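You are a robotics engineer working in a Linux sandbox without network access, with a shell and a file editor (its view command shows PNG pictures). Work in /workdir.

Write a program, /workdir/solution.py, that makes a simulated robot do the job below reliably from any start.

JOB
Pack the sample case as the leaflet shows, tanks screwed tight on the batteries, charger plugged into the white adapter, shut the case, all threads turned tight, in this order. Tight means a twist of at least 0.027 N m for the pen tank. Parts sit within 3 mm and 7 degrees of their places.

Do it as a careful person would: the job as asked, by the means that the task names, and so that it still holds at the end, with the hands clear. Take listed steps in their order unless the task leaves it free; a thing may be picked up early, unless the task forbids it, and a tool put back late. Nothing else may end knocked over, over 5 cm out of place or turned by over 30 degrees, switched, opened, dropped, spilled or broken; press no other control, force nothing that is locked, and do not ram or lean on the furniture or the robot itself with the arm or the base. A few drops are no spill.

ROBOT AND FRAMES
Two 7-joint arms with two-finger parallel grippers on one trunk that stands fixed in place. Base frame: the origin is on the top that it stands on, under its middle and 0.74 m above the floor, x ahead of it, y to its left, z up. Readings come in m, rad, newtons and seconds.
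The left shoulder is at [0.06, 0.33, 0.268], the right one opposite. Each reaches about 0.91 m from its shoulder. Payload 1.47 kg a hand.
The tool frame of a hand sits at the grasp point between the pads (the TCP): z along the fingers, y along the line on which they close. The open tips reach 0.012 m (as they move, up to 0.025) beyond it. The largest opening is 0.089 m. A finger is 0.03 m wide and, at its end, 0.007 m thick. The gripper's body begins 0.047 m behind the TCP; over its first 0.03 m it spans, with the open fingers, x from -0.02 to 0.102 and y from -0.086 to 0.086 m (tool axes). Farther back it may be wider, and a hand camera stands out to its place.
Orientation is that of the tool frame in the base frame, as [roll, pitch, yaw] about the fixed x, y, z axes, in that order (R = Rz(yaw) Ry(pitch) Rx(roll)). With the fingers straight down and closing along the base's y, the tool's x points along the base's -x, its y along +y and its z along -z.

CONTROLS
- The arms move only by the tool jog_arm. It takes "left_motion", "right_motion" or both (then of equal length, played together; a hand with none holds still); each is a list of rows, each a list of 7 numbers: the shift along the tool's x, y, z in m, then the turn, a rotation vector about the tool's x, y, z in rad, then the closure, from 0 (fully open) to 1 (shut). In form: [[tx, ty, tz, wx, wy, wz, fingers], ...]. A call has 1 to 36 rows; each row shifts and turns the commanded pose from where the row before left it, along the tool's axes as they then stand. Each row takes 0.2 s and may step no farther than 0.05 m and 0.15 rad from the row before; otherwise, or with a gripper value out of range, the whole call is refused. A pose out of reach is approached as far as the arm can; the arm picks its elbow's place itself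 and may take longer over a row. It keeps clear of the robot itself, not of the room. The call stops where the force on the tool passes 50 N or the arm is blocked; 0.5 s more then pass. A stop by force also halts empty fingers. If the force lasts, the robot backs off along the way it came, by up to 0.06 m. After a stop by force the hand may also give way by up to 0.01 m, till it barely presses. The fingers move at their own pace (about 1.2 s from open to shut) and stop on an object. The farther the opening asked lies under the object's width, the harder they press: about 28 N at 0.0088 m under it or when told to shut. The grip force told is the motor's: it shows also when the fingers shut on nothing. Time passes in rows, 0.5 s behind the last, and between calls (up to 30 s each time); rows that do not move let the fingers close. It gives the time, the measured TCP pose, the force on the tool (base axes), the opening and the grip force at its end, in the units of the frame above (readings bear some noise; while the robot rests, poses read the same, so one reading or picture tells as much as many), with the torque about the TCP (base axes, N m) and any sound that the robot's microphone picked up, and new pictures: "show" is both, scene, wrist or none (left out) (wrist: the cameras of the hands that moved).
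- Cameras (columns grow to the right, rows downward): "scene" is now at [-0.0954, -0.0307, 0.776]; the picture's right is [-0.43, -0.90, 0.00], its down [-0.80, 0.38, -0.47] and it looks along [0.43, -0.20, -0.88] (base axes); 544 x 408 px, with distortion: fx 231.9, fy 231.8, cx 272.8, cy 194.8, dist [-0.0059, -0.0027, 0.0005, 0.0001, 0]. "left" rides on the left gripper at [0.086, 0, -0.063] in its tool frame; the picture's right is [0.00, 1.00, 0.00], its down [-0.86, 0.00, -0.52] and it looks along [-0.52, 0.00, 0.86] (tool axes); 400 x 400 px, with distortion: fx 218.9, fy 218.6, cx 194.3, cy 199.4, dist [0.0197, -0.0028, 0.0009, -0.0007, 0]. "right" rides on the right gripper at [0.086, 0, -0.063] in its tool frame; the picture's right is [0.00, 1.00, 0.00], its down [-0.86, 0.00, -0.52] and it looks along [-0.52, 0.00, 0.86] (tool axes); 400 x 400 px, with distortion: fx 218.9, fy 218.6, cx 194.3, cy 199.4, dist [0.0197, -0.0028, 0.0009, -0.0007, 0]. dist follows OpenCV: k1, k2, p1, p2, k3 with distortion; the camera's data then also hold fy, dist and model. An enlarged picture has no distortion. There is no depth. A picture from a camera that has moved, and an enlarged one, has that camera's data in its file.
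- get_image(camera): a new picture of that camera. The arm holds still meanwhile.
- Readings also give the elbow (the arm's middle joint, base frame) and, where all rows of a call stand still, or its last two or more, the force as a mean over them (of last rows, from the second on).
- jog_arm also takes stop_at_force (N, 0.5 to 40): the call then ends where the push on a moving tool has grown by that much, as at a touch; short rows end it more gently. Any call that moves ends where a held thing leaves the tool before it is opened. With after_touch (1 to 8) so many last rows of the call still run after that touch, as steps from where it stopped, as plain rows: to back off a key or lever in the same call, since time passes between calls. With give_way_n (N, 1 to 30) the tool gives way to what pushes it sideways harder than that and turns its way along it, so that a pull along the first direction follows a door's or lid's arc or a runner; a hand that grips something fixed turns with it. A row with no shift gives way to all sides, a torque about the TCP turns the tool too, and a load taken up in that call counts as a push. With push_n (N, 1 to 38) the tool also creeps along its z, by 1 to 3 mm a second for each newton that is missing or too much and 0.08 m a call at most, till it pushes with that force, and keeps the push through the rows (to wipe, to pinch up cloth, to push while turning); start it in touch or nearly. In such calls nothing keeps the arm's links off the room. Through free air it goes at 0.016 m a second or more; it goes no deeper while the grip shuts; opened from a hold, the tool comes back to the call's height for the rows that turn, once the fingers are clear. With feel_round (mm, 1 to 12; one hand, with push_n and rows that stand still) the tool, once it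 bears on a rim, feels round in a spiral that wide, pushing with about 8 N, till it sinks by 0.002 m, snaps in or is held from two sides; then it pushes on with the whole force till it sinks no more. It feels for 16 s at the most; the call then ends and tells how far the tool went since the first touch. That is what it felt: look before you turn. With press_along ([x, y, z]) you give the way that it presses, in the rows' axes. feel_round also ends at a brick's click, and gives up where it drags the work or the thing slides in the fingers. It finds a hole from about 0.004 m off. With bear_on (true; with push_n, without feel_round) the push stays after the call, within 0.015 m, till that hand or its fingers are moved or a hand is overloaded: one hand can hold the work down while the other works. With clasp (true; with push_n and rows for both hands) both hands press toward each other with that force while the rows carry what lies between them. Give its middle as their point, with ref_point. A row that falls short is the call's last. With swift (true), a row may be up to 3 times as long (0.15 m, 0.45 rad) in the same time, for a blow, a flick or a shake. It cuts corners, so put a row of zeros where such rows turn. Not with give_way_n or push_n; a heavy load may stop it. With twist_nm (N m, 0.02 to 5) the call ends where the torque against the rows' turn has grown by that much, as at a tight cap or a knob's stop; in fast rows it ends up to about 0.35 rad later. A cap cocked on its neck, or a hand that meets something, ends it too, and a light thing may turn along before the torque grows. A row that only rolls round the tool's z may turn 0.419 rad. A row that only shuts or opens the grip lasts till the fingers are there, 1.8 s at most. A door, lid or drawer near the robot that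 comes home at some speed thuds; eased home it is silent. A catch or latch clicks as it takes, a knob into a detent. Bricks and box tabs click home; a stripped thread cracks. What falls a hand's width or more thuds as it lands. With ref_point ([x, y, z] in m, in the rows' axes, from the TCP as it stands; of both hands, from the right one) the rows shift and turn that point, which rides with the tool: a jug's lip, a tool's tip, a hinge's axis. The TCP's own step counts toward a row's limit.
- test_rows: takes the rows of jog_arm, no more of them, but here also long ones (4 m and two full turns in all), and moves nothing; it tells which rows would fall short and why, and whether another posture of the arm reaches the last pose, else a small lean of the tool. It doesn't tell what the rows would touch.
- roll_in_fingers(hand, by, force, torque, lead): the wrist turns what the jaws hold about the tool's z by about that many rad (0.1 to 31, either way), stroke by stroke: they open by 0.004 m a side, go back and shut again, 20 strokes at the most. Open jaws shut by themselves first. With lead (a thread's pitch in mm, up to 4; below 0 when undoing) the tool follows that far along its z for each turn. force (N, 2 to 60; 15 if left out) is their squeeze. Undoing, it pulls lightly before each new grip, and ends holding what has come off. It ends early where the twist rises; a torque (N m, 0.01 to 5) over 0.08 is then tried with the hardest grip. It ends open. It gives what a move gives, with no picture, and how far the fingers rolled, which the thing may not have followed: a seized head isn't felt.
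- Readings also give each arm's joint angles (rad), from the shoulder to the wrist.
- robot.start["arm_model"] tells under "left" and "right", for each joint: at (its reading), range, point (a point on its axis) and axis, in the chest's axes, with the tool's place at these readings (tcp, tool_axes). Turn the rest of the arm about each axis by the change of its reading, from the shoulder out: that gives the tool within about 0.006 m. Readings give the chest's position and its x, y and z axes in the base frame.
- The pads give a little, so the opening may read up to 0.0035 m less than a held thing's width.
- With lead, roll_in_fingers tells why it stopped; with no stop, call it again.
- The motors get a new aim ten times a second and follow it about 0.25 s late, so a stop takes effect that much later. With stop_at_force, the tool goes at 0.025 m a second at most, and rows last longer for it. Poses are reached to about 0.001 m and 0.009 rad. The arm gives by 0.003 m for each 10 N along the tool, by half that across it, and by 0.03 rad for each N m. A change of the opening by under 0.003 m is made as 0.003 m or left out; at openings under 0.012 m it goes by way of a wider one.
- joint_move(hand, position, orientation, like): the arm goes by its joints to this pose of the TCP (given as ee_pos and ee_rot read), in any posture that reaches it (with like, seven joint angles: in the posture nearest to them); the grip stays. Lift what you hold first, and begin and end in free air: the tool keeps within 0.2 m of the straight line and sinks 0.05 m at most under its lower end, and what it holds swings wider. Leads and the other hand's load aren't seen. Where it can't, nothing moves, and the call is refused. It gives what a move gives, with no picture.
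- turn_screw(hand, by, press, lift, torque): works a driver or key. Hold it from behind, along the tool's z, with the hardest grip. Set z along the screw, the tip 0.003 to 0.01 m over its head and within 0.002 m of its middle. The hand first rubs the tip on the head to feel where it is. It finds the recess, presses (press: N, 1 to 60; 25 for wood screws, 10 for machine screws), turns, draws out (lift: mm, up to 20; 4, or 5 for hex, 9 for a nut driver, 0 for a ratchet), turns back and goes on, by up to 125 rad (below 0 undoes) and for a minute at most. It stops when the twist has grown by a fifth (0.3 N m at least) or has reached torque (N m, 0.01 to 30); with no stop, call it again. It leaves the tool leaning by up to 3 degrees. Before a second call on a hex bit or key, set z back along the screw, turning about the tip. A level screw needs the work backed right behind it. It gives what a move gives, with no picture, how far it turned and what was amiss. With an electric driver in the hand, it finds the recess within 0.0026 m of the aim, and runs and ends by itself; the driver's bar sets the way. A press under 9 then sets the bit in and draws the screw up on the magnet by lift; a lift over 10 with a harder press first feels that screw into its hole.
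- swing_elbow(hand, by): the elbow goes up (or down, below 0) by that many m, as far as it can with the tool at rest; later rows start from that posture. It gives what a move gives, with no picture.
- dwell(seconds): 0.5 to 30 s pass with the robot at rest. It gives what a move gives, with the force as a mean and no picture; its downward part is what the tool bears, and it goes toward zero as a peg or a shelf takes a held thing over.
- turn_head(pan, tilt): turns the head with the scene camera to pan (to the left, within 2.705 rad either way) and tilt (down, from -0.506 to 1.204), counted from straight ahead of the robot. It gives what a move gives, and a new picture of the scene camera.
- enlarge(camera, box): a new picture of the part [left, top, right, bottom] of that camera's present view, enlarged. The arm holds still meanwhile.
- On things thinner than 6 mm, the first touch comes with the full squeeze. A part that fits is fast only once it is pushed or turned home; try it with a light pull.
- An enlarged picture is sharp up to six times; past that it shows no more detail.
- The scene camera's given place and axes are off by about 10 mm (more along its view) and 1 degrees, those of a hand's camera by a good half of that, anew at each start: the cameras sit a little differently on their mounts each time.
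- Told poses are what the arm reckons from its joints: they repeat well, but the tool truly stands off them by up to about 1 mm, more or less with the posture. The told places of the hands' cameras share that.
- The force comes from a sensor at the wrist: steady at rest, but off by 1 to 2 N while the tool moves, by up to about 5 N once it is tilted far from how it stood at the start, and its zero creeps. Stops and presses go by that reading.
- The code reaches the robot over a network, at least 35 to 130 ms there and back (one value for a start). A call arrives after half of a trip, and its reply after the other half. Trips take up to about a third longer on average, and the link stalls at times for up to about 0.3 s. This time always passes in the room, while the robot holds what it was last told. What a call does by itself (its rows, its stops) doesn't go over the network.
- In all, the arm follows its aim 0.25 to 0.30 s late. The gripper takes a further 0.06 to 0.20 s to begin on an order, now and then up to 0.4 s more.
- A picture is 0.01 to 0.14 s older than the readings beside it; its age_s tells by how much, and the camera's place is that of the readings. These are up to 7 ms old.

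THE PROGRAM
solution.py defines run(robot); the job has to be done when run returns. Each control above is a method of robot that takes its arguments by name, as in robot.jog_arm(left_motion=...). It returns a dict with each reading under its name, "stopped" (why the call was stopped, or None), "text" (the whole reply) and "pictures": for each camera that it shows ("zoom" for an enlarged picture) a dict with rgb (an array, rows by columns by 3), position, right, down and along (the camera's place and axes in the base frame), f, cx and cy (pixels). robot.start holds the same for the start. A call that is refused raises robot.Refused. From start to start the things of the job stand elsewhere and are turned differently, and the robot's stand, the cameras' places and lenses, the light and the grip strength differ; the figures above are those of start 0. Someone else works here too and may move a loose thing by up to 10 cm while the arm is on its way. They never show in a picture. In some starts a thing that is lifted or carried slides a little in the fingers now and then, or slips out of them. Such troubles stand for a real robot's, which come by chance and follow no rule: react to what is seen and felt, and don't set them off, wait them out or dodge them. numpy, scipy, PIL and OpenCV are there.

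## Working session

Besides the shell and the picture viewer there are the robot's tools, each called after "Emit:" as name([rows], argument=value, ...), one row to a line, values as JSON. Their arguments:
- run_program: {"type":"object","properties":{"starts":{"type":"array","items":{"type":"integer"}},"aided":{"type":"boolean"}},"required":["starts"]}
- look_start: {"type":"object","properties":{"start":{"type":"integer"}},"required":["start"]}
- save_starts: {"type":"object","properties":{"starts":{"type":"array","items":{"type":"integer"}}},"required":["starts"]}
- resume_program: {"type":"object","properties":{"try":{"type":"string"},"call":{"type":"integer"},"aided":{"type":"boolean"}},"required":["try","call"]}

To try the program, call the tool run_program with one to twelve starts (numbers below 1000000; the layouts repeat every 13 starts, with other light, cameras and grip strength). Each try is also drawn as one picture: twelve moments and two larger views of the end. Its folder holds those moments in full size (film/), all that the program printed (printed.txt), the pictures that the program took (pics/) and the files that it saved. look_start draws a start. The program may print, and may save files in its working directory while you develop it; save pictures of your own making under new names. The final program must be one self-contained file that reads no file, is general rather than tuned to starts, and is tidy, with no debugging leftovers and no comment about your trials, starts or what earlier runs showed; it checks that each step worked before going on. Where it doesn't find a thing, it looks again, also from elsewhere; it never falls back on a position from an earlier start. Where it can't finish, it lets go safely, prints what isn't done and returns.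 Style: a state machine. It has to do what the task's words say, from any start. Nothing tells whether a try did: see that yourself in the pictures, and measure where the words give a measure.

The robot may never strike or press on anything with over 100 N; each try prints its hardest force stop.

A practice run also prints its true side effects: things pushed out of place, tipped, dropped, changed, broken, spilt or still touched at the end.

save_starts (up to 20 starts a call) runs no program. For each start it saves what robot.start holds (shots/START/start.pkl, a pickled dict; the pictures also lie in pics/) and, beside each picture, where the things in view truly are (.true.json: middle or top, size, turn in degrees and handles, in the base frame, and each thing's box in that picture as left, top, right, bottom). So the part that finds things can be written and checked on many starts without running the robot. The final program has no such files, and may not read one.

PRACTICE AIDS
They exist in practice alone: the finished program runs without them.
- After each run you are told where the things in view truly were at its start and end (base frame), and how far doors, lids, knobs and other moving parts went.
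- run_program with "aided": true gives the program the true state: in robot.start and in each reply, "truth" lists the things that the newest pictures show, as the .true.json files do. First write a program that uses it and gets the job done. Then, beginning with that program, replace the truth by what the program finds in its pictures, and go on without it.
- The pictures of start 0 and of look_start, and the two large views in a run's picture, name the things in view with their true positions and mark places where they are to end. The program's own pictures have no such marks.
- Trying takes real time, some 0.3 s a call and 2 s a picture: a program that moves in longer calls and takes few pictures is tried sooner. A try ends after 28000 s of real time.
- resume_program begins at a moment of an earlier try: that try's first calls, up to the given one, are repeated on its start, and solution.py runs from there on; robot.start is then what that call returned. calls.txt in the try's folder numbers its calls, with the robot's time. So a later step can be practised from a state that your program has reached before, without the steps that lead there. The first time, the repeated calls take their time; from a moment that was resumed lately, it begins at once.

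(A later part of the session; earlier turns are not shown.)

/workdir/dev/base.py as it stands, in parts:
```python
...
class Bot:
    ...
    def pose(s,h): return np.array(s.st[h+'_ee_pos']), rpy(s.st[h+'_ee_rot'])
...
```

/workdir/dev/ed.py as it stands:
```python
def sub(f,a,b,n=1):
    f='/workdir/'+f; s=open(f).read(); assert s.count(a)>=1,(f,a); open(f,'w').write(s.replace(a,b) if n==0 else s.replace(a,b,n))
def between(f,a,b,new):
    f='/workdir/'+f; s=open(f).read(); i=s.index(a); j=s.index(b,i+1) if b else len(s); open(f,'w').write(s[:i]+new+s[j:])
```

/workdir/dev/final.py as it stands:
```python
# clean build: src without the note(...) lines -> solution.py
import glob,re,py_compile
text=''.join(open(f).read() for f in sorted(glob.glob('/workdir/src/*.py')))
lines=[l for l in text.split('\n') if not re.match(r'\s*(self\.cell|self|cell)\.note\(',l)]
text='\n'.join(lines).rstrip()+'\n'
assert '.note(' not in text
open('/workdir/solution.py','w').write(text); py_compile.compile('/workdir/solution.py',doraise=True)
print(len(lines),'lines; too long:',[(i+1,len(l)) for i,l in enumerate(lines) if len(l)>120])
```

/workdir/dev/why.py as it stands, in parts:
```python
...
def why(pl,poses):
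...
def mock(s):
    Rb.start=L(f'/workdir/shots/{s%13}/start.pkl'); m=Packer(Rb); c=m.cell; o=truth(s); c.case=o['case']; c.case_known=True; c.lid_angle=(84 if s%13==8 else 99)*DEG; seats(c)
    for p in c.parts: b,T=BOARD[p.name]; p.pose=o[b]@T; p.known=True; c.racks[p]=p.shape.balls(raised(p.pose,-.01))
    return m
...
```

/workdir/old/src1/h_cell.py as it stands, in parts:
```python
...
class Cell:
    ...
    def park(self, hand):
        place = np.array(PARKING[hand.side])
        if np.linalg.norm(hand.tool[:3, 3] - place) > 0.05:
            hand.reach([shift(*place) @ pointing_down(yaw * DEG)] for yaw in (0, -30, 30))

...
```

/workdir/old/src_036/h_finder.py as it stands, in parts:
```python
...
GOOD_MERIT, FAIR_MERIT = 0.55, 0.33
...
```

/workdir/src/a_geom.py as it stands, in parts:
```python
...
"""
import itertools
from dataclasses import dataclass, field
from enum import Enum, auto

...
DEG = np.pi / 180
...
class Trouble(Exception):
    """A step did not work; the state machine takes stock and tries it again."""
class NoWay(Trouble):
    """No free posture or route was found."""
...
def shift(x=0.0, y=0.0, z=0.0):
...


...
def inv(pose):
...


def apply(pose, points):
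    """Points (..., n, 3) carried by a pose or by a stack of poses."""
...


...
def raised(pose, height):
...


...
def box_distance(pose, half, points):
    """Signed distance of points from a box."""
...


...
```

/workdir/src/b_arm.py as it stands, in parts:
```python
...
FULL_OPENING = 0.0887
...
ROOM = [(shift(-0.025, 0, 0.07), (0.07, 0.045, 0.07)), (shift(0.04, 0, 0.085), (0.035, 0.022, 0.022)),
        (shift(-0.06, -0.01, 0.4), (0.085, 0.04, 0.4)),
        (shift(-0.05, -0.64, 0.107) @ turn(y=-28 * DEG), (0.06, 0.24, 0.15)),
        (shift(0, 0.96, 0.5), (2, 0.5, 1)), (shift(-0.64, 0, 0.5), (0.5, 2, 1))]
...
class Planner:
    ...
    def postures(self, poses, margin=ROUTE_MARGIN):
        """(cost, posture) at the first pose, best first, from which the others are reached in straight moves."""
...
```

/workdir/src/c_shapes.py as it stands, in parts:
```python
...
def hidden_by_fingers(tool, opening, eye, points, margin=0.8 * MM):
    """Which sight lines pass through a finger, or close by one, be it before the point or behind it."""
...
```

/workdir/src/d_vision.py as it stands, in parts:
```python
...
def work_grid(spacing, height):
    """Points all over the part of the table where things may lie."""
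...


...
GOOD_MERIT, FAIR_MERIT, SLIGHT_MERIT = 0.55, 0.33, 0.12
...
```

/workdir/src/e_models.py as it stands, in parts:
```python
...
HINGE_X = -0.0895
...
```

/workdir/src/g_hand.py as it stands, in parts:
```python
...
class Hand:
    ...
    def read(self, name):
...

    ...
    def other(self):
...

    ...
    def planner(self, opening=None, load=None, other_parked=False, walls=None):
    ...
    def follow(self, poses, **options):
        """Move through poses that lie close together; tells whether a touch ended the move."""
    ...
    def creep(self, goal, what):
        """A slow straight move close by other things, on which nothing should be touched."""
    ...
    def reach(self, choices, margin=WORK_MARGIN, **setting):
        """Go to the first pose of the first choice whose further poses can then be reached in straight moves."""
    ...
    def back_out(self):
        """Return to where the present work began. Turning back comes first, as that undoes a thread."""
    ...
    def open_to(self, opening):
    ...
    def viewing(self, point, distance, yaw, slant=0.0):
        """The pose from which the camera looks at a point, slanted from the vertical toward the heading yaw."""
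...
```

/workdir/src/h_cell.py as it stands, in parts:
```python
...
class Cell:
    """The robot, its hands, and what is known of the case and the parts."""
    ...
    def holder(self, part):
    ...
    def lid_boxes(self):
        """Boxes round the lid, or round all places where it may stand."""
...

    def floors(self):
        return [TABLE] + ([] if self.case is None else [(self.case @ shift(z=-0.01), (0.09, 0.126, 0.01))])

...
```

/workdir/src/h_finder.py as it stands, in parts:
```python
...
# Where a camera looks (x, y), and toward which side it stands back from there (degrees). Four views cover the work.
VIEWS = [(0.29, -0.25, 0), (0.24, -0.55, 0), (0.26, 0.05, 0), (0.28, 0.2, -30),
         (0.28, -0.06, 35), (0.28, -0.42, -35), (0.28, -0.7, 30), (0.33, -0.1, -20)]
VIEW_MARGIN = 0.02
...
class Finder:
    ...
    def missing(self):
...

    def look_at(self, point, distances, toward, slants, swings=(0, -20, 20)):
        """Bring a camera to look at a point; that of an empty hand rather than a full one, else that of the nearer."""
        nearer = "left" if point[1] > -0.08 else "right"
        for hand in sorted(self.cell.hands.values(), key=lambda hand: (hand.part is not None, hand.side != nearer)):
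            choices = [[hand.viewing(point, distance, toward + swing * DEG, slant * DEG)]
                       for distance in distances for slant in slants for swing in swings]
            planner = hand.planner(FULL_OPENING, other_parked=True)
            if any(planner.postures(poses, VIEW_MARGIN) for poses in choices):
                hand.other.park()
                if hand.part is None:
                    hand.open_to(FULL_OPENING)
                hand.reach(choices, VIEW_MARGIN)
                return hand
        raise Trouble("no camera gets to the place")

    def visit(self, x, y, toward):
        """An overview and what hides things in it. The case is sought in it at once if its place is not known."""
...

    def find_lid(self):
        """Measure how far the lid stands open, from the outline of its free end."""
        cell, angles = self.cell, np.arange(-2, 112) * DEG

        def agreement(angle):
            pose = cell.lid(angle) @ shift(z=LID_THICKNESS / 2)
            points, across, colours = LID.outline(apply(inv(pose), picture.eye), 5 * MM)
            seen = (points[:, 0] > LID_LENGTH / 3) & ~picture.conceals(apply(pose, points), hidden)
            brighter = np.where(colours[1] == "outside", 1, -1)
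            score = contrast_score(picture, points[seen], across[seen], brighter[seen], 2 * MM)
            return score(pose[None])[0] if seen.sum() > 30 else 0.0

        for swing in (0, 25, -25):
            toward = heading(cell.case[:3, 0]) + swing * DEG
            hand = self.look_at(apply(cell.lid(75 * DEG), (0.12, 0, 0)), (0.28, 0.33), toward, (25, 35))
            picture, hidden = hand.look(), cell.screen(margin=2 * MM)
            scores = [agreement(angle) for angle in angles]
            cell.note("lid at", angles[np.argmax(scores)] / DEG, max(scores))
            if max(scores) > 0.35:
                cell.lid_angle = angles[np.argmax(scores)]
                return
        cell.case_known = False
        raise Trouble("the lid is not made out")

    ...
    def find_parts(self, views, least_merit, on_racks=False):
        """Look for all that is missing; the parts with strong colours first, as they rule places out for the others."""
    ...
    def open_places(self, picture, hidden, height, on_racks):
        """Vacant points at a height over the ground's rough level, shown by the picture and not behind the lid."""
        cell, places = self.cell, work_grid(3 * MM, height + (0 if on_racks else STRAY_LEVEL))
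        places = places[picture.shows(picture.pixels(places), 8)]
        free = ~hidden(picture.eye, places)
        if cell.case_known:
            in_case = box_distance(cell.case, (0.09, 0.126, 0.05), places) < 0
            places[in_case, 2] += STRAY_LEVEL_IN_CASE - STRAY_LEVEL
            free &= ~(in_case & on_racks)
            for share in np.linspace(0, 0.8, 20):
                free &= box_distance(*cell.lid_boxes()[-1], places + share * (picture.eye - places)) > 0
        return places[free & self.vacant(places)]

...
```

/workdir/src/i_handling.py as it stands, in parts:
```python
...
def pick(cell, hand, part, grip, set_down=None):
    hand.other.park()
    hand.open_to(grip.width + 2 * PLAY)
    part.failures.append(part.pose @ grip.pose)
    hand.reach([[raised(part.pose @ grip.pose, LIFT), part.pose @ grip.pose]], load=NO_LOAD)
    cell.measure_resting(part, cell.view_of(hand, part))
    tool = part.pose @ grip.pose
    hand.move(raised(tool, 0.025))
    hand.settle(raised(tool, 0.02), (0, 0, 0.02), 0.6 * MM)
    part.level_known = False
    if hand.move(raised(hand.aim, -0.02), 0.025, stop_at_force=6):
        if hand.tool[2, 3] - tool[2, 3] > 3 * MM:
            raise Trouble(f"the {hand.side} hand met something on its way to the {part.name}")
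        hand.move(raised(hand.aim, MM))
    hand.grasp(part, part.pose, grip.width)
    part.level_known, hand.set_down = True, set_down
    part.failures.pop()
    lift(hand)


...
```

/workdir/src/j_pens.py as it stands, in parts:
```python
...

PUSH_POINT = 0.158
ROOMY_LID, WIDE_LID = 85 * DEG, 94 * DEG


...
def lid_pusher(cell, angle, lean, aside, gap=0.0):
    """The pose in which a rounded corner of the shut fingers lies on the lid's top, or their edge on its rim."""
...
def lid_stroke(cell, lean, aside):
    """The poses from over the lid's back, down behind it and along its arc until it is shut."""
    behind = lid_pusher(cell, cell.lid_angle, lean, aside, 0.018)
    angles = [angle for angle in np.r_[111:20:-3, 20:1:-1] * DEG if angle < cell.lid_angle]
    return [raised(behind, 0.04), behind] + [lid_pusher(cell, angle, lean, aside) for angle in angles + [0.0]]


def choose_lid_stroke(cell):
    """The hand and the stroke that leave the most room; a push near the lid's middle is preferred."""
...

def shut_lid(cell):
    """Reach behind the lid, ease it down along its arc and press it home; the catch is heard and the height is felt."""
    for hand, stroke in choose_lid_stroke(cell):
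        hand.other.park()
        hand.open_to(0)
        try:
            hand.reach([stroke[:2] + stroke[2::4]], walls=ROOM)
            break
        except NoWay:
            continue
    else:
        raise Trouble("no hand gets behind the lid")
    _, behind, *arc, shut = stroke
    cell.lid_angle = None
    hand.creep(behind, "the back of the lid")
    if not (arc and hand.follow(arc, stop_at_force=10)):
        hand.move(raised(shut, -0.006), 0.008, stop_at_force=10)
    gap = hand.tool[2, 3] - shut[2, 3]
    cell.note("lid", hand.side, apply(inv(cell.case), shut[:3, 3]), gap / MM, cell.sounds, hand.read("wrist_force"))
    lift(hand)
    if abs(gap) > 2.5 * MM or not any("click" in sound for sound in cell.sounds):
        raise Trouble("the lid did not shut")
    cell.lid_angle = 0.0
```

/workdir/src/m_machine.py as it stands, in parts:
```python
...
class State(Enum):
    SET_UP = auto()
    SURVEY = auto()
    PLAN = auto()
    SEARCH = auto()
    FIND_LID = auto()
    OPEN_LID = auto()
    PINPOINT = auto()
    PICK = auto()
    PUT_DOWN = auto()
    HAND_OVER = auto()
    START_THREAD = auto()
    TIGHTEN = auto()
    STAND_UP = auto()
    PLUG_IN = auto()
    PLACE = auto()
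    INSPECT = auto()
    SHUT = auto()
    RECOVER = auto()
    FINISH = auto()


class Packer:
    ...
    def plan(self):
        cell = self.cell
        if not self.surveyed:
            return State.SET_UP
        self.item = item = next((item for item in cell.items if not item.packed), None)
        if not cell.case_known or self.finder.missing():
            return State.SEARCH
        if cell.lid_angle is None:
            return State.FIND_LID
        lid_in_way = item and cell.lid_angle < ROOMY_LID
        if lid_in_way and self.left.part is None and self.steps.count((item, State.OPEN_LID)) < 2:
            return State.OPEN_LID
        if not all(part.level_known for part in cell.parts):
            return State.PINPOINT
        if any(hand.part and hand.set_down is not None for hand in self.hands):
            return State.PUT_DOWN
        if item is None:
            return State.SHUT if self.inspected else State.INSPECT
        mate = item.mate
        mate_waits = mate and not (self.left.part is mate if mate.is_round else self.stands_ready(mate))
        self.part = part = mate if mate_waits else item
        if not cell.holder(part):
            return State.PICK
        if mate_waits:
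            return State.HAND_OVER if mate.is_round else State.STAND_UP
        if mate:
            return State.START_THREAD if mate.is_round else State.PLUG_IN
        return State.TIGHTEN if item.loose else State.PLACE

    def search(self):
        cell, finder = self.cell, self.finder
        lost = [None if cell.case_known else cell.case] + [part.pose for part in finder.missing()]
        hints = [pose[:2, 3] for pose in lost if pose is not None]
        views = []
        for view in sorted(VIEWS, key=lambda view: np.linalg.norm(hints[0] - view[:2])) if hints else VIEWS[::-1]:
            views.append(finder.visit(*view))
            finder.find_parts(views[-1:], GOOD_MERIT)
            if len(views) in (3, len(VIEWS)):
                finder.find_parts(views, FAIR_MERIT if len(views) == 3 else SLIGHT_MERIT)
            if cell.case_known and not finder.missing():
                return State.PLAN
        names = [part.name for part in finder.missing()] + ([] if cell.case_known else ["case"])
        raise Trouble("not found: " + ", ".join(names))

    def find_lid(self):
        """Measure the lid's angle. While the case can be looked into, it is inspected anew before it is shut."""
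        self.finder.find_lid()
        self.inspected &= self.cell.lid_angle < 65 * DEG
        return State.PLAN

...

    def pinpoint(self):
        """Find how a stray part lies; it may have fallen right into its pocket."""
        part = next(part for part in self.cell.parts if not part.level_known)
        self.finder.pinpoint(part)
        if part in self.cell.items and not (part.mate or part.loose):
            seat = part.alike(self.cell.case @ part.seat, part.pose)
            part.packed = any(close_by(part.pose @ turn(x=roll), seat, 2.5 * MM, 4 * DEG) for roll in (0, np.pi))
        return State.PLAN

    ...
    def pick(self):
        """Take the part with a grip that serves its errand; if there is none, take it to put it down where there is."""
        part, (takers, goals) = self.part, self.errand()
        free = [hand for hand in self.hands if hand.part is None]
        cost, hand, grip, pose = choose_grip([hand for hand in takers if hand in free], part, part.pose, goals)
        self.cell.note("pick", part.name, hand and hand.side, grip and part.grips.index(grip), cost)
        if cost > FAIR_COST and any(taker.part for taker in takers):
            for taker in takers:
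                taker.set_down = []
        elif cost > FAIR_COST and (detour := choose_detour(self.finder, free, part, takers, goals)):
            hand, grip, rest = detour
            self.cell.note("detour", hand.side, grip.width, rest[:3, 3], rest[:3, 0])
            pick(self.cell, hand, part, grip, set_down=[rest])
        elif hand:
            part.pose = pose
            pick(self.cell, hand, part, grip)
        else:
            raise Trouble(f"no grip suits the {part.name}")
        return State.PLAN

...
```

```bash
cd /workdir && cat > dev/t50.py <<'E'
# views behind the lid: reachability and cover
exec(open('/workdir/dev/why.py').read())
Cell.note=lambda *a:0
for view in [(0.13,-0.17,90),(0.13,-0.17,120),(0.13,-0.15,60),(0.13,-0.3,-90),(0.13,-0.3,-60),(0.13,-0.25,150),(0.13,-0.25,-140)]:
    out=[]
    for s in range(13):
        m=mock(s); c=m.cell; pt=np.array([*view[:2],.02]); got=None
        for h in sorted(m.hands,key=lambda h:h.side!=('left' if pt[1]>-.08 else 'right')):
            pl=h.planner(FULL_OPENING,other_parked=True)
            for d,sl,sw in itertools.product((.31,.35),(30,40),(0,-20,20)):
                T=h.viewing(pt,d,(view[2]+sw)*DEG,sl*DEG); eye=(T@h.mount)[:3,3]
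                if pl.postures([T],VIEW_MARGIN): got=h,T,eye; break
            if got: break
        if not got: out.append('  --'); continue
        P=work_grid(.005,.007); q=apply(inv(c.case),P); P=P[(q[:,0]<-.115)&(np.abs(q[:,1])<.15)&(np.linalg.norm(P[:,:2]-(.06,-.33),axis=1)>.075)]
        ok=np.all([box_distance(*c.lid_boxes()[-1],P+k*(eye-P))>0 for k in np.linspace(0,.8,20)],0)&~hidden_by_fingers(T,FULL_OPENING,eye,P)
        loc=apply(inv(T@h.mount),P); ok&=(np.abs(loc[:,:2]/loc[:,2:])<.75).all(1)
        out.append('%s%3.0f'%(h.side[0],100*ok.mean()))
    print(view,' '.join(out),flush=True)
E
python3 dev/t50.py
```

```text
(0.13, -0.17, 90) r100 r 63 r 94 r100 r 98 r 57 r 16 r100 r 98 r100 r100 r100 r 42
(0.13, -0.17, 120) r100 r 96 r 97 r100 r 56 r 89 r 32 r100 r100 r100 r100 r100 r100
(0.13, -0.15, 60) r 74 r 35 r100 r 49 r 18 r 32 r 10 r 43 r 29 r100 r 81 r 55 r 36
(0.13, -0.3, -90) r 60 r 93 r 14 r 70 r 99 r100 r100 r100   --   -- r 59 r 57   --
(0.13, -0.3, -60) r 35   -- r  7   -- r 35 r 35 r100 r 80   --   -- r 34   --   --
(0.13, -0.25, 150) r 97 r100 r 71 r100 r100 r100 r 97 r100 r100 r100 r 97 r100 r100
(0.13, -0.25, -140)   --   --   --   --   --   --   --   --   --   --   --   --   --
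```

```bash
cd /workdir && python3 - <<'E'
exec(open('dev/ed.py').read())
f='src/h_finder.py'
sub(f,'''VIEWS = [(0.29, -0.25, 0), (0.24, -0.55, 0), (0.26, 0.05, 0), (0.28, 0.2, -30),
''','''VIEWS = [(0.29, -0.25, 0), (0.24, -0.55, 0), (0.26, 0.05, 0), (0.28, 0.2, -30), (0.13, -0.25, 150), (0.13, -0.17, 120),
''')
sub(f,'''    def look_at(self, point''','''    def lid_hides(self, eye, points):
        ways = points + np.linspace(0, 0.8, 20)[:, None, None] * (eye - points)
        return (box_distance(*self.cell.lid_boxes()[-1], ways) < 0).any(0) & self.cell.case_known

    def look_at(self, point''')
sub(f,'''            choices = [[hand.viewing(point, distance, toward + swing * DEG, slant * DEG)]
                       for distance in distances for slant in slants for swing in swings]
''','''            tools = [hand.viewing(point, distance, toward + swing * DEG, slant * DEG)
                     for distance in distances for slant in slants for swing in swings]
            choices = [[tool] for tool in tools if not self.lid_hides((tool @ hand.mount)[:3, 3], np.array([point]))[0]]
''')
sub(f,'raise Trouble("no camera gets to the place")','raise NoWay("no camera gets to the place")')
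sub(f,'''            free &= ~(in_case & on_racks)
            for share in np.linspace(0, 0.8, 20):
                free &= box_distance(*cell.lid_boxes()[-1], places + share * (picture.eye - places)) > 0
''','''            free &= ~(in_case & on_racks) & ~self.lid_hides(picture.eye, places)
''')
f='src/j_pens.py'
sub(f,'ROOMY_LID, WIDE_LID = 85 * DEG, 94 * DEG','LOW_LID, ROOMY_LID, WIDE_LID = 72 * DEG, 85 * DEG, 94 * DEG')
between(f,'def shut_lid(cell):','    if not (arc and hand.follow','''def get_behind_lid(cell):
    """Bring the shut fingers of a hand to the lid's back; gives the hand and its poses along the lid's arc."""
    for hand, stroke in choose_lid_stroke(cell):
        hand.other.park()
        hand.open_to(0)
        with suppress(NoWay):
            hand.reach([stroke[:2] + stroke[2::4]], walls=ROOM)
            cell.lid_angle = None
            hand.creep(stroke[1], "the back of the lid")
            return hand, stroke[2:]
    raise Trouble("no hand gets behind the lid")


def lower_lid(cell):
    """Ease the lid forward, so that a hand gets at what has fallen behind it."""
    count = np.sum((LID_ARC < cell.lid_angle) & (LID_ARC > LOW_LID - DEG))
    hand, arc = get_behind_lid(cell)
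    hand.follow(arc[:count], stop_at_force=10)
    hand.back_out()


def shut_lid(cell):
    """Ease the lid down along its arc and press it home; the catch is heard and the height is felt."""
    hand, (*arc, shut) = get_behind_lid(cell)
''')
sub(f,'''    angles = [angle for angle in np.r_[111:20:-3, 20:1:-1] * DEG if angle < cell.lid_angle]
    return [raised(behind, 0.04), behind] + [lid_pusher(cell, angle, lean, aside) for angle in angles + [0.0]]
''','''    angles = *LID_ARC[LID_ARC < cell.lid_angle], 0.0
    return [raised(behind, 0.04), behind] + [lid_pusher(cell, angle, lean, aside) for angle in angles]
''')
sub(f,'PUSH_POINT = 0.158\n','PUSH_POINT = 0.158\nLID_ARC = np.r_[111:20:-3, 20:1:-1] * DEG\n')
sub('src/a_geom.py','import itertools\n','import itertools\nfrom contextlib import suppress\n')
f='src/h_cell.py'
sub(f,'''    def floors(self):''','''    def lies_behind_lid(self, part):
        stray = not (part.on_rack or part.packed or self.holder(part))
        return stray and box_distance(self.case @ shift(HINGE_X - 0.07), (0.07, 0.16, 0.1), part.centre) < 0

    def floors(self):''')
f='src/m_machine.py'
sub(f,'    OPEN_LID = auto()\n','    OPEN_LID = auto()\n    LOWER_LID = auto()\n')
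sub(f,'''        lid_in_way = item and cell.lid_angle < ROOMY_LID
        if lid_in_way and self.left.part is None and self.steps.count((item, State.OPEN_LID)) < 2:
            return State.OPEN_LID
''','''        wanted_low, is_low = any(map(cell.lies_behind_lid, cell.parts)), cell.lid_angle < ROOMY_LID
        lid_move = State.LOWER_LID if wanted_low else State.OPEN_LID
        hands_free = not any(hand.part for hand in self.hands)
        if item and wanted_low != is_low and hands_free and self.steps.count((item, lid_move)) < 3:
            return lid_move
''')
between(f,'    def search(self):','    def find_lid(self):','''    def search(self):
        """Look round, first where the missing thing was. A faint find is followed up early, unless one was false."""
        cell, finder = self.cell, self.finder
        lost = [None if cell.case_known else cell.case] + [part.pose for part in finder.missing()]
        hints = [pose[:2, 3] for pose in lost if pose is not None]
        views, misled = [], any(part.doubts for part in finder.missing())
        for view in sorted(VIEWS, key=lambda view: np.linalg.norm(hints[0] - view[:2])) if hints else VIEWS[::-1]:
            with suppress(NoWay):
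                views.append(finder.visit(*view))
                finder.find_parts(views[-1:], GOOD_MERIT)
                if len(views) == 3 and not misled:
                    finder.find_parts(views, FAIR_MERIT)
            if cell.case_known and not finder.missing():
                return State.PLAN
        finder.find_parts(views, SLIGHT_MERIT)
        if names := [part.name for part in finder.missing()] + ([] if cell.case_known else ["case"]):
            raise Trouble("not found: " + ", ".join(names))
        return State.PLAN

''')
sub(f,'''    def pinpoint(self):''','''    def lower_lid(self):
        lower_lid(self.cell)
        return State.PLAN

    def pinpoint(self):''')
sub(f,'''        else:
            raise Trouble(f"no grip suits''','''        else:
            part.level_known = False
            raise Trouble(f"no grip suits''')
E
cat dev/ed.py; sed -n '/^def get_behind_lid/,$p' src/j_pens.py; python3 dev/final.py; python3 - <<'E'
L=open('/workdir/runs/041_start107/calls.txt').read().split('\n')
print(' '.join(l.split()[0]+l.split()[-1][:2] for l in L[520:600]))
E
```

```text
def sub(f,a,b,n=1):
    f='/workdir/'+f; s=open(f).read(); assert s.count(a)>=1,(f,a); open(f,'w').write(s.replace(a,b) if n==0 else s.replace(a,b,n))
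def between(f,a,b,new):
    f='/workdir/'+f; s=open(f).read(); i=s.index(a); j=s.index(b,i+1) if b else len(s); open(f,'w').write(s[:i]+new+s[j:])
def get_behind_lid(cell):
    """Bring the shut fingers of a hand to the lid's back; gives the hand and its poses along the lid's arc."""
    for hand, stroke in choose_lid_stroke(cell):
        hand.other.park()
        hand.open_to(0)
        with suppress(NoWay):
            hand.reach([stroke[:2] + stroke[2::4]], walls=ROOM)
            cell.lid_angle = None
            hand.creep(stroke[1], "the back of the lid")
            return hand, stroke[2:]
    raise Trouble("no hand gets behind the lid")


def lower_lid(cell):
    """Ease the lid forward, so that a hand gets at what has fallen behind it."""
    count = np.sum((LID_ARC < cell.lid_angle) & (LID_ARC > LOW_LID - DEG))
    hand, arc = get_behind_lid(cell)
    hand.follow(arc[:count], stop_at_force=10)
    hand.back_out()


def shut_lid(cell):
    """Ease the lid down along its arc and press it home; the catch is heard and the height is felt."""
    hand, (*arc, shut) = get_behind_lid(cell)
    if not (arc and hand.follow(arc, stop_at_force=10)):
        hand.move(raised(shut, -0.006), 0.008, stop_at_force=10)
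    gap = hand.tool[2, 3] - shut[2, 3]
    cell.note("lid", hand.side, apply(inv(cell.case), shut[:3, 3]), gap / MM, cell.sounds, hand.read("wrist_force"))
    lift(hand)
    if abs(gap) > 2.5 * MM or not any("click" in sound for sound in cell.sounds):
        raise Trouble("the lid did not shut")
    cell.lid_angle = 0.0


2404 lines; too long: []
521jo 522en 523jo 524jo 525jo 526jo 527jo 528jo 529jo 530en 531jo 532jo 533jo 534jo 535en 536jo 537jo 538jo 539jo 540jo 541jo 542jo 543en 544en 545jo 546en 547jo 548jo 549jo 550jo 551jo 552jo 553jo 554jo 555jo 556jo 557en 558jo 559jo 560jo 561en 562jo 563jo 564jo 565jo 566jo 567jo 568jo 569jo 570jo 571jo 572jo 573jo 574en 575en 576en 577en 578jo 579jo 580jo 581jo 582jo 583en 584en 585en 586en 587jo 588jo 589jo 590jo 591jo 592en 593en 594en 595en 596jo 597jo 598jo 599jo 600jo
```

```bash
cd /workdir && ls && ls src dev old && wc -l src/*.py solution.py
```

```text
__pycache__
dev
old
pics
runs
shots
solution.py
src
start0
dev:
ba.py
base.py
col.py
dims.py
drop.py
dv.py
e1.py
e2.py
e3.py
e4.py
e5.py
e6.py
e7.py
e8.py
e9.py
ed.py
f1.py
fe.pkl
final.py
he.pkl
kin.py
lay.py
lg.sh
mk.sh
mont.py
ms.pkl
off.py
ov.py
probe.py
sim.py
st.py
sv.py
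t1.py
t10.py
t11.py
t12.py
t13.py
t14.py
t15.py
t16.py
t17.py
t18.py
t19.py
t2.py
t20.py
t21.py
t22.py
t23.py
t24.py
t25.py
t26.py
t27.py
t28.py
t29.py
t3.py
t30.py
t31.py
t32.py
t33.py
t34.py
t35.py
t36.py
t37.py
t38.py
t39.py
t4.py
t40.py
t41.py
t42.py
t43.py
t44.py
t45.py
t46.py
t47.py
t48.py
t49.py
t5.py
t50.py
t6.py
t7.py
t8.py
t9.py
util.py
views.pkl
vis0.py
why.py

old:
final_041.py
src1
src2
src3
src_036
src_037
src_038x
src_040

src:
a_geom.py
b_arm.py
c_shapes.py
d_vision.py
e_models.py
f_parts.py
g_hand.py
h_cell.py
h_finder.py
i_handling.py
j_pens.py
m_machine.py
   128 src/a_geom.py
   217 src/b_arm.py
   161 src/c_shapes.py
   287 src/d_vision.py
    77 src/e_models.py
   153 src/f_parts.py
   230 src/g_hand.py
   176 src/h_cell.py
   269 src/h_finder.py
   174 src/i_handling.py
   295 src/j_pens.py
   261 src/m_machine.py
  2403 solution.py
  4831 total
```

```bash
cd /workdir && cat src/m_machine.py
```

```text
# ---------------------------------------------------------------- the state machine

TRIES_PER_ITEM, STEPS_PER_ITEM = 12, 120
# Besides a failed step, a picture that gives the arithmetic nothing to work on.
MISHAPS = Trouble, ValueError, IndexError, cv2.error


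class State(Enum):
    SET_UP = auto()
    SURVEY = auto()
    PLAN = auto()
    SEARCH = auto()
    FIND_LID = auto()
    OPEN_LID = auto()
    LOWER_LID = auto()
    PINPOINT = auto()
    PICK = auto()
    PUT_DOWN = auto()
    HAND_OVER = auto()
    START_THREAD = auto()
    TIGHTEN = auto()
    STAND_UP = auto()
    PLUG_IN = auto()
    PLACE = auto()
    INSPECT = auto()
    SHUT = auto()
    RECOVER = auto()
    FINISH = auto()


class Packer:
    """Each state is the method of its name and gives the next state. PLAN reads the next step from what is known.

    item is the thing that is next in the leaflet's order, and part the one that is being handled for it.
    """

    def __init__(self, robot):
        self.cell = Cell(robot)
        self.finder, self.pens = Finder(self.cell), PenShop(self.cell)
        self.hands = self.left, self.right = self.cell.hands["left"], self.cell.hands["right"]
        self.calibrated, self.surveyed, self.inspected, self.is_shut = set(), False, False, False
        self.item = self.part = None
        self.stands, self.steps, self.troubles = [], [], []

    def run(self):
        state = State.SET_UP
        while state is not State.FINISH:
            step = self.item, state
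            self.steps.append(step)
            try:
                state = getattr(self, state.name.lower())()
            except MISHAPS as trouble:
                print(f"{state.name}: {trouble}")
                self.troubles.append(step)
                state = State.RECOVER
            tries, steps = (sum(item is self.item for item, _ in record) for record in (self.troubles, self.steps))
            if tries >= TRIES_PER_ITEM or steps >= STEPS_PER_ITEM:
                state = State.FINISH
        self.finish()

    def set_up(self):
        for hand in (self.right, self.left):
            if hand not in self.calibrated:
                hand.park(np.add(PARKING[hand.side], (0, 0, 0, 0, 0, 0, 0.4 * len(self.troubles) % 1.5)))
                hand.calibrate()
                self.calibrated.add(hand)
        return State.SURVEY

    def survey(self):
        self.finder.find_parts([self.finder.visit(*view) for view in VIEWS[:4]], GOOD_MERIT, on_racks=True)
        self.surveyed = True
        return State.PLAN

    def plan(self):
        cell = self.cell
        if not self.surveyed:
            return State.SET_UP
        self.item = item = next((item for item in cell.items if not item.packed), None)
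        if not cell.case_known or self.finder.missing():
            return State.SEARCH
        if cell.lid_angle is None:
            return State.FIND_LID
        wanted_low, is_low = any(map(cell.lies_behind_lid, cell.parts)), cell.lid_angle < ROOMY_LID
        lid_move = State.LOWER_LID if wanted_low else State.OPEN_LID
        hands_free = not any(hand.part for hand in self.hands)
        if item and wanted_low != is_low and hands_free and self.steps.count((item, lid_move)) < 3:
            return lid_move
        if not all(part.level_known for part in cell.parts):
            return State.PINPOINT
        if any(hand.part and hand.set_down is not None for hand in self.hands):
            return State.PUT_DOWN
        if item is None:
            return State.SHUT if self.inspected else State.INSPECT
        mate = item.mate
        mate_waits = mate and not (self.left.part is mate if mate.is_round else self.stands_ready(mate))
        self.part = part = mate if mate_waits else item
        if not cell.holder(part):
            return State.PICK
        if mate_waits:
            return State.HAND_OVER if mate.is_round else State.STAND_UP
        if mate:
            return State.START_THREAD if mate.is_round else State.PLUG_IN
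        return State.TIGHTEN if item.loose else State.PLACE

    def search(self):
        """Look round, first where the missing thing was. A faint find is followed up early, unless one was false."""
        cell, finder = self.cell, self.finder
        lost = [None if cell.case_known else cell.case] + [part.pose for part in finder.missing()]
        hints = [pose[:2, 3] for pose in lost if pose is not None]
        views, misled = [], any(part.doubts for part in finder.missing())
        for view in sorted(VIEWS, key=lambda view: np.linalg.norm(hints[0] - view[:2])) if hints else VIEWS[::-1]:
            with suppress(NoWay):
                views.append(finder.visit(*view))
                finder.find_parts(views[-1:], GOOD_MERIT)
                if len(views) == 3 and not misled:
                    finder.find_parts(views, FAIR_MERIT)
            if cell.case_known and not finder.missing():
                return State.PLAN
        finder.find_parts(views, SLIGHT_MERIT)
        if names := [part.name for part in finder.missing()] + ([] if cell.case_known else ["case"]):
            raise Trouble("not found: " + ", ".join(names))
        return State.PLAN

    def find_lid(self):
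        """Measure the lid's angle. While the case can be looked into, it is inspected anew before it is shut."""
        self.finder.find_lid()
        self.inspected &= self.cell.lid_angle < 65 * DEG
        return State.PLAN

    def open_lid(self):
        open_lid(self.cell)
        return State.PLAN

    def lower_lid(self):
        lower_lid(self.cell)
        return State.PLAN

    def pinpoint(self):
        """Find how a stray part lies; it may have fallen right into its pocket."""
        part = next(part for part in self.cell.parts if not part.level_known)
        self.finder.pinpoint(part)
        if part in self.cell.items and not (part.mate or part.loose):
            seat = part.alike(self.cell.case @ part.seat, part.pose)
            part.packed = any(close_by(part.pose @ turn(x=roll), seat, 2.5 * MM, 4 * DEG) for roll in (0, np.pi))
        return State.PLAN

    def stands_ready(self, adapter):
        return not self.cell.holder(adapter) and any(close_by(adapter.pose @ turn(x=roll), stand, 0.02, 20 * DEG)
                                                     for stand in self.stands for roll in (0, np.pi))

    def errand(self):
        """Which hands may take the present part, the likelier first, and where they then have to bring it."""
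        item, part = self.item, self.part
        hands = [self.left, self.right] if part.centre[1] > -0.25 else [self.right, self.left]
        seat = self.cell.case @ item.seat
        if item.loose or item.mate and item.is_round:
            return [self.right], [MEETINGS[0], seat] if part is item else [MEETINGS[0]]
        if part is not item:
            self.stands = list(itertools.islice(standing_places(self.finder, item), 4))
            return hands, self.stands[:1]
        return hands, [item.mate.pose, seat] if item.mate else [seat]

    def pick(self):
        """Take the part with a grip that serves its errand; if there is none, take it to put it down where there is."""
        part, (takers, goals) = self.part, self.errand()
        free = [hand for hand in self.hands if hand.part is None]
        cost, hand, grip, pose = choose_grip([hand for hand in takers if hand in free], part, part.pose, goals)
        self.cell.note("pick", part.name, hand and hand.side, grip and part.grips.index(grip), cost)
        if cost > FAIR_COST and any(taker.part for taker in takers):
            for taker in takers:
                taker.set_down = []
        elif cost > FAIR_COST and (detour := choose_detour(self.finder, free, part, takers, goals)):
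            hand, grip, rest = detour
            self.cell.note("detour", hand.side, grip.width, rest[:3, 3], rest[:3, 0])
            pick(self.cell, hand, part, grip, set_down=[rest])
        elif hand:
            part.pose = pose
            pick(self.cell, hand, part, grip)
        else:
            part.level_known = False
            raise Trouble(f"no grip suits the {part.name}")
        return State.PLAN

    def empty(self, hand):
        """Put the held part down: at a preferred pose, else on bare table nearby, as upright as the grip allows."""
        part, preferred, hand.set_down = hand.part, hand.set_down or [], []
        stances = [turn(x=quarter * 90 * DEG) for quarter in range(4)] + [UPRIGHT, inv(UPRIGHT)]
        anywhere = (rest for stance in sorted(stances, key=lambda stance: -part.uprightness(stance))
                    if from_above(stance @ inv(hand.hold))
                    for rest in self.finder.resting_places(part, stance, hand.held[:3, 3]))
        put_down(self.cell, hand, itertools.chain(preferred, anywhere))

    def put_down(self):
        self.empty(next(hand for hand in self.hands if hand.part and hand.set_down is not None))
        return State.PLAN

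    def hand_over(self):
        self.pens.hand_over()
        return State.PLAN

    def start_thread(self):
        self.pens.start_thread()
        return State.PLAN

    def tighten(self):
        self.pens.tighten()
        return State.PLAN

    def stand_up(self):
        put_down(self.cell, self.cell.holder(self.part), self.stands)
        return State.PLAN

    def plug_in(self):
        plug_in(self.cell, self.cell.holder(self.part))
        return State.PLAN

    def place(self):
        place(self.cell, self.cell.holder(self.part))
        return State.PLAN

    def inspect(self):
        cell = self.cell
        picture = self.finder.look_at(cell.case[:3, 3], (0.2, 0.25), heading(cell.case[:3, 0]), (15, 25, 35)).overview()
        cell.measure_case(picture)
        for item in cell.items:
            check_seat(cell, picture, item)
        cell.sounds.clear()
        self.inspected = True
        return State.PLAN

    def shut(self):
        shut_lid(self.cell)
        self.is_shut = True
        return State.FINISH

    def recover(self):
        """Back the hands out of what they were doing. A step that fails time and again is begun with a new grip."""
        again = self.troubles.count(self.troubles[-1]) % 2 == 0
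        for hand in self.hands:
            hand.back_out()
            if again and hand.set_down is None and not (hand is self.left and hand.part and hand.part.shape is TANK):
                hand.set_down = []
        return State.PLAN

    def finish(self):
        for step, hand in itertools.product((Hand.back_out, self.let_go, Hand.park), self.hands):
            try:
                step(hand)
            except MISHAPS as trouble:
                print(f"FINISH: {trouble}")
        undone = [f"the {item.name} is not packed" for item in self.cell.items if not item.packed]
        undone += [] if self.is_shut else ["the case is not shut"]
        print("Not done: " + "; ".join(undone) if undone else "The case is packed and shut.")

    def let_go(self, hand):
        if hand.part:
            self.empty(hand)


def run(robot):
    Packer(robot).run()
```

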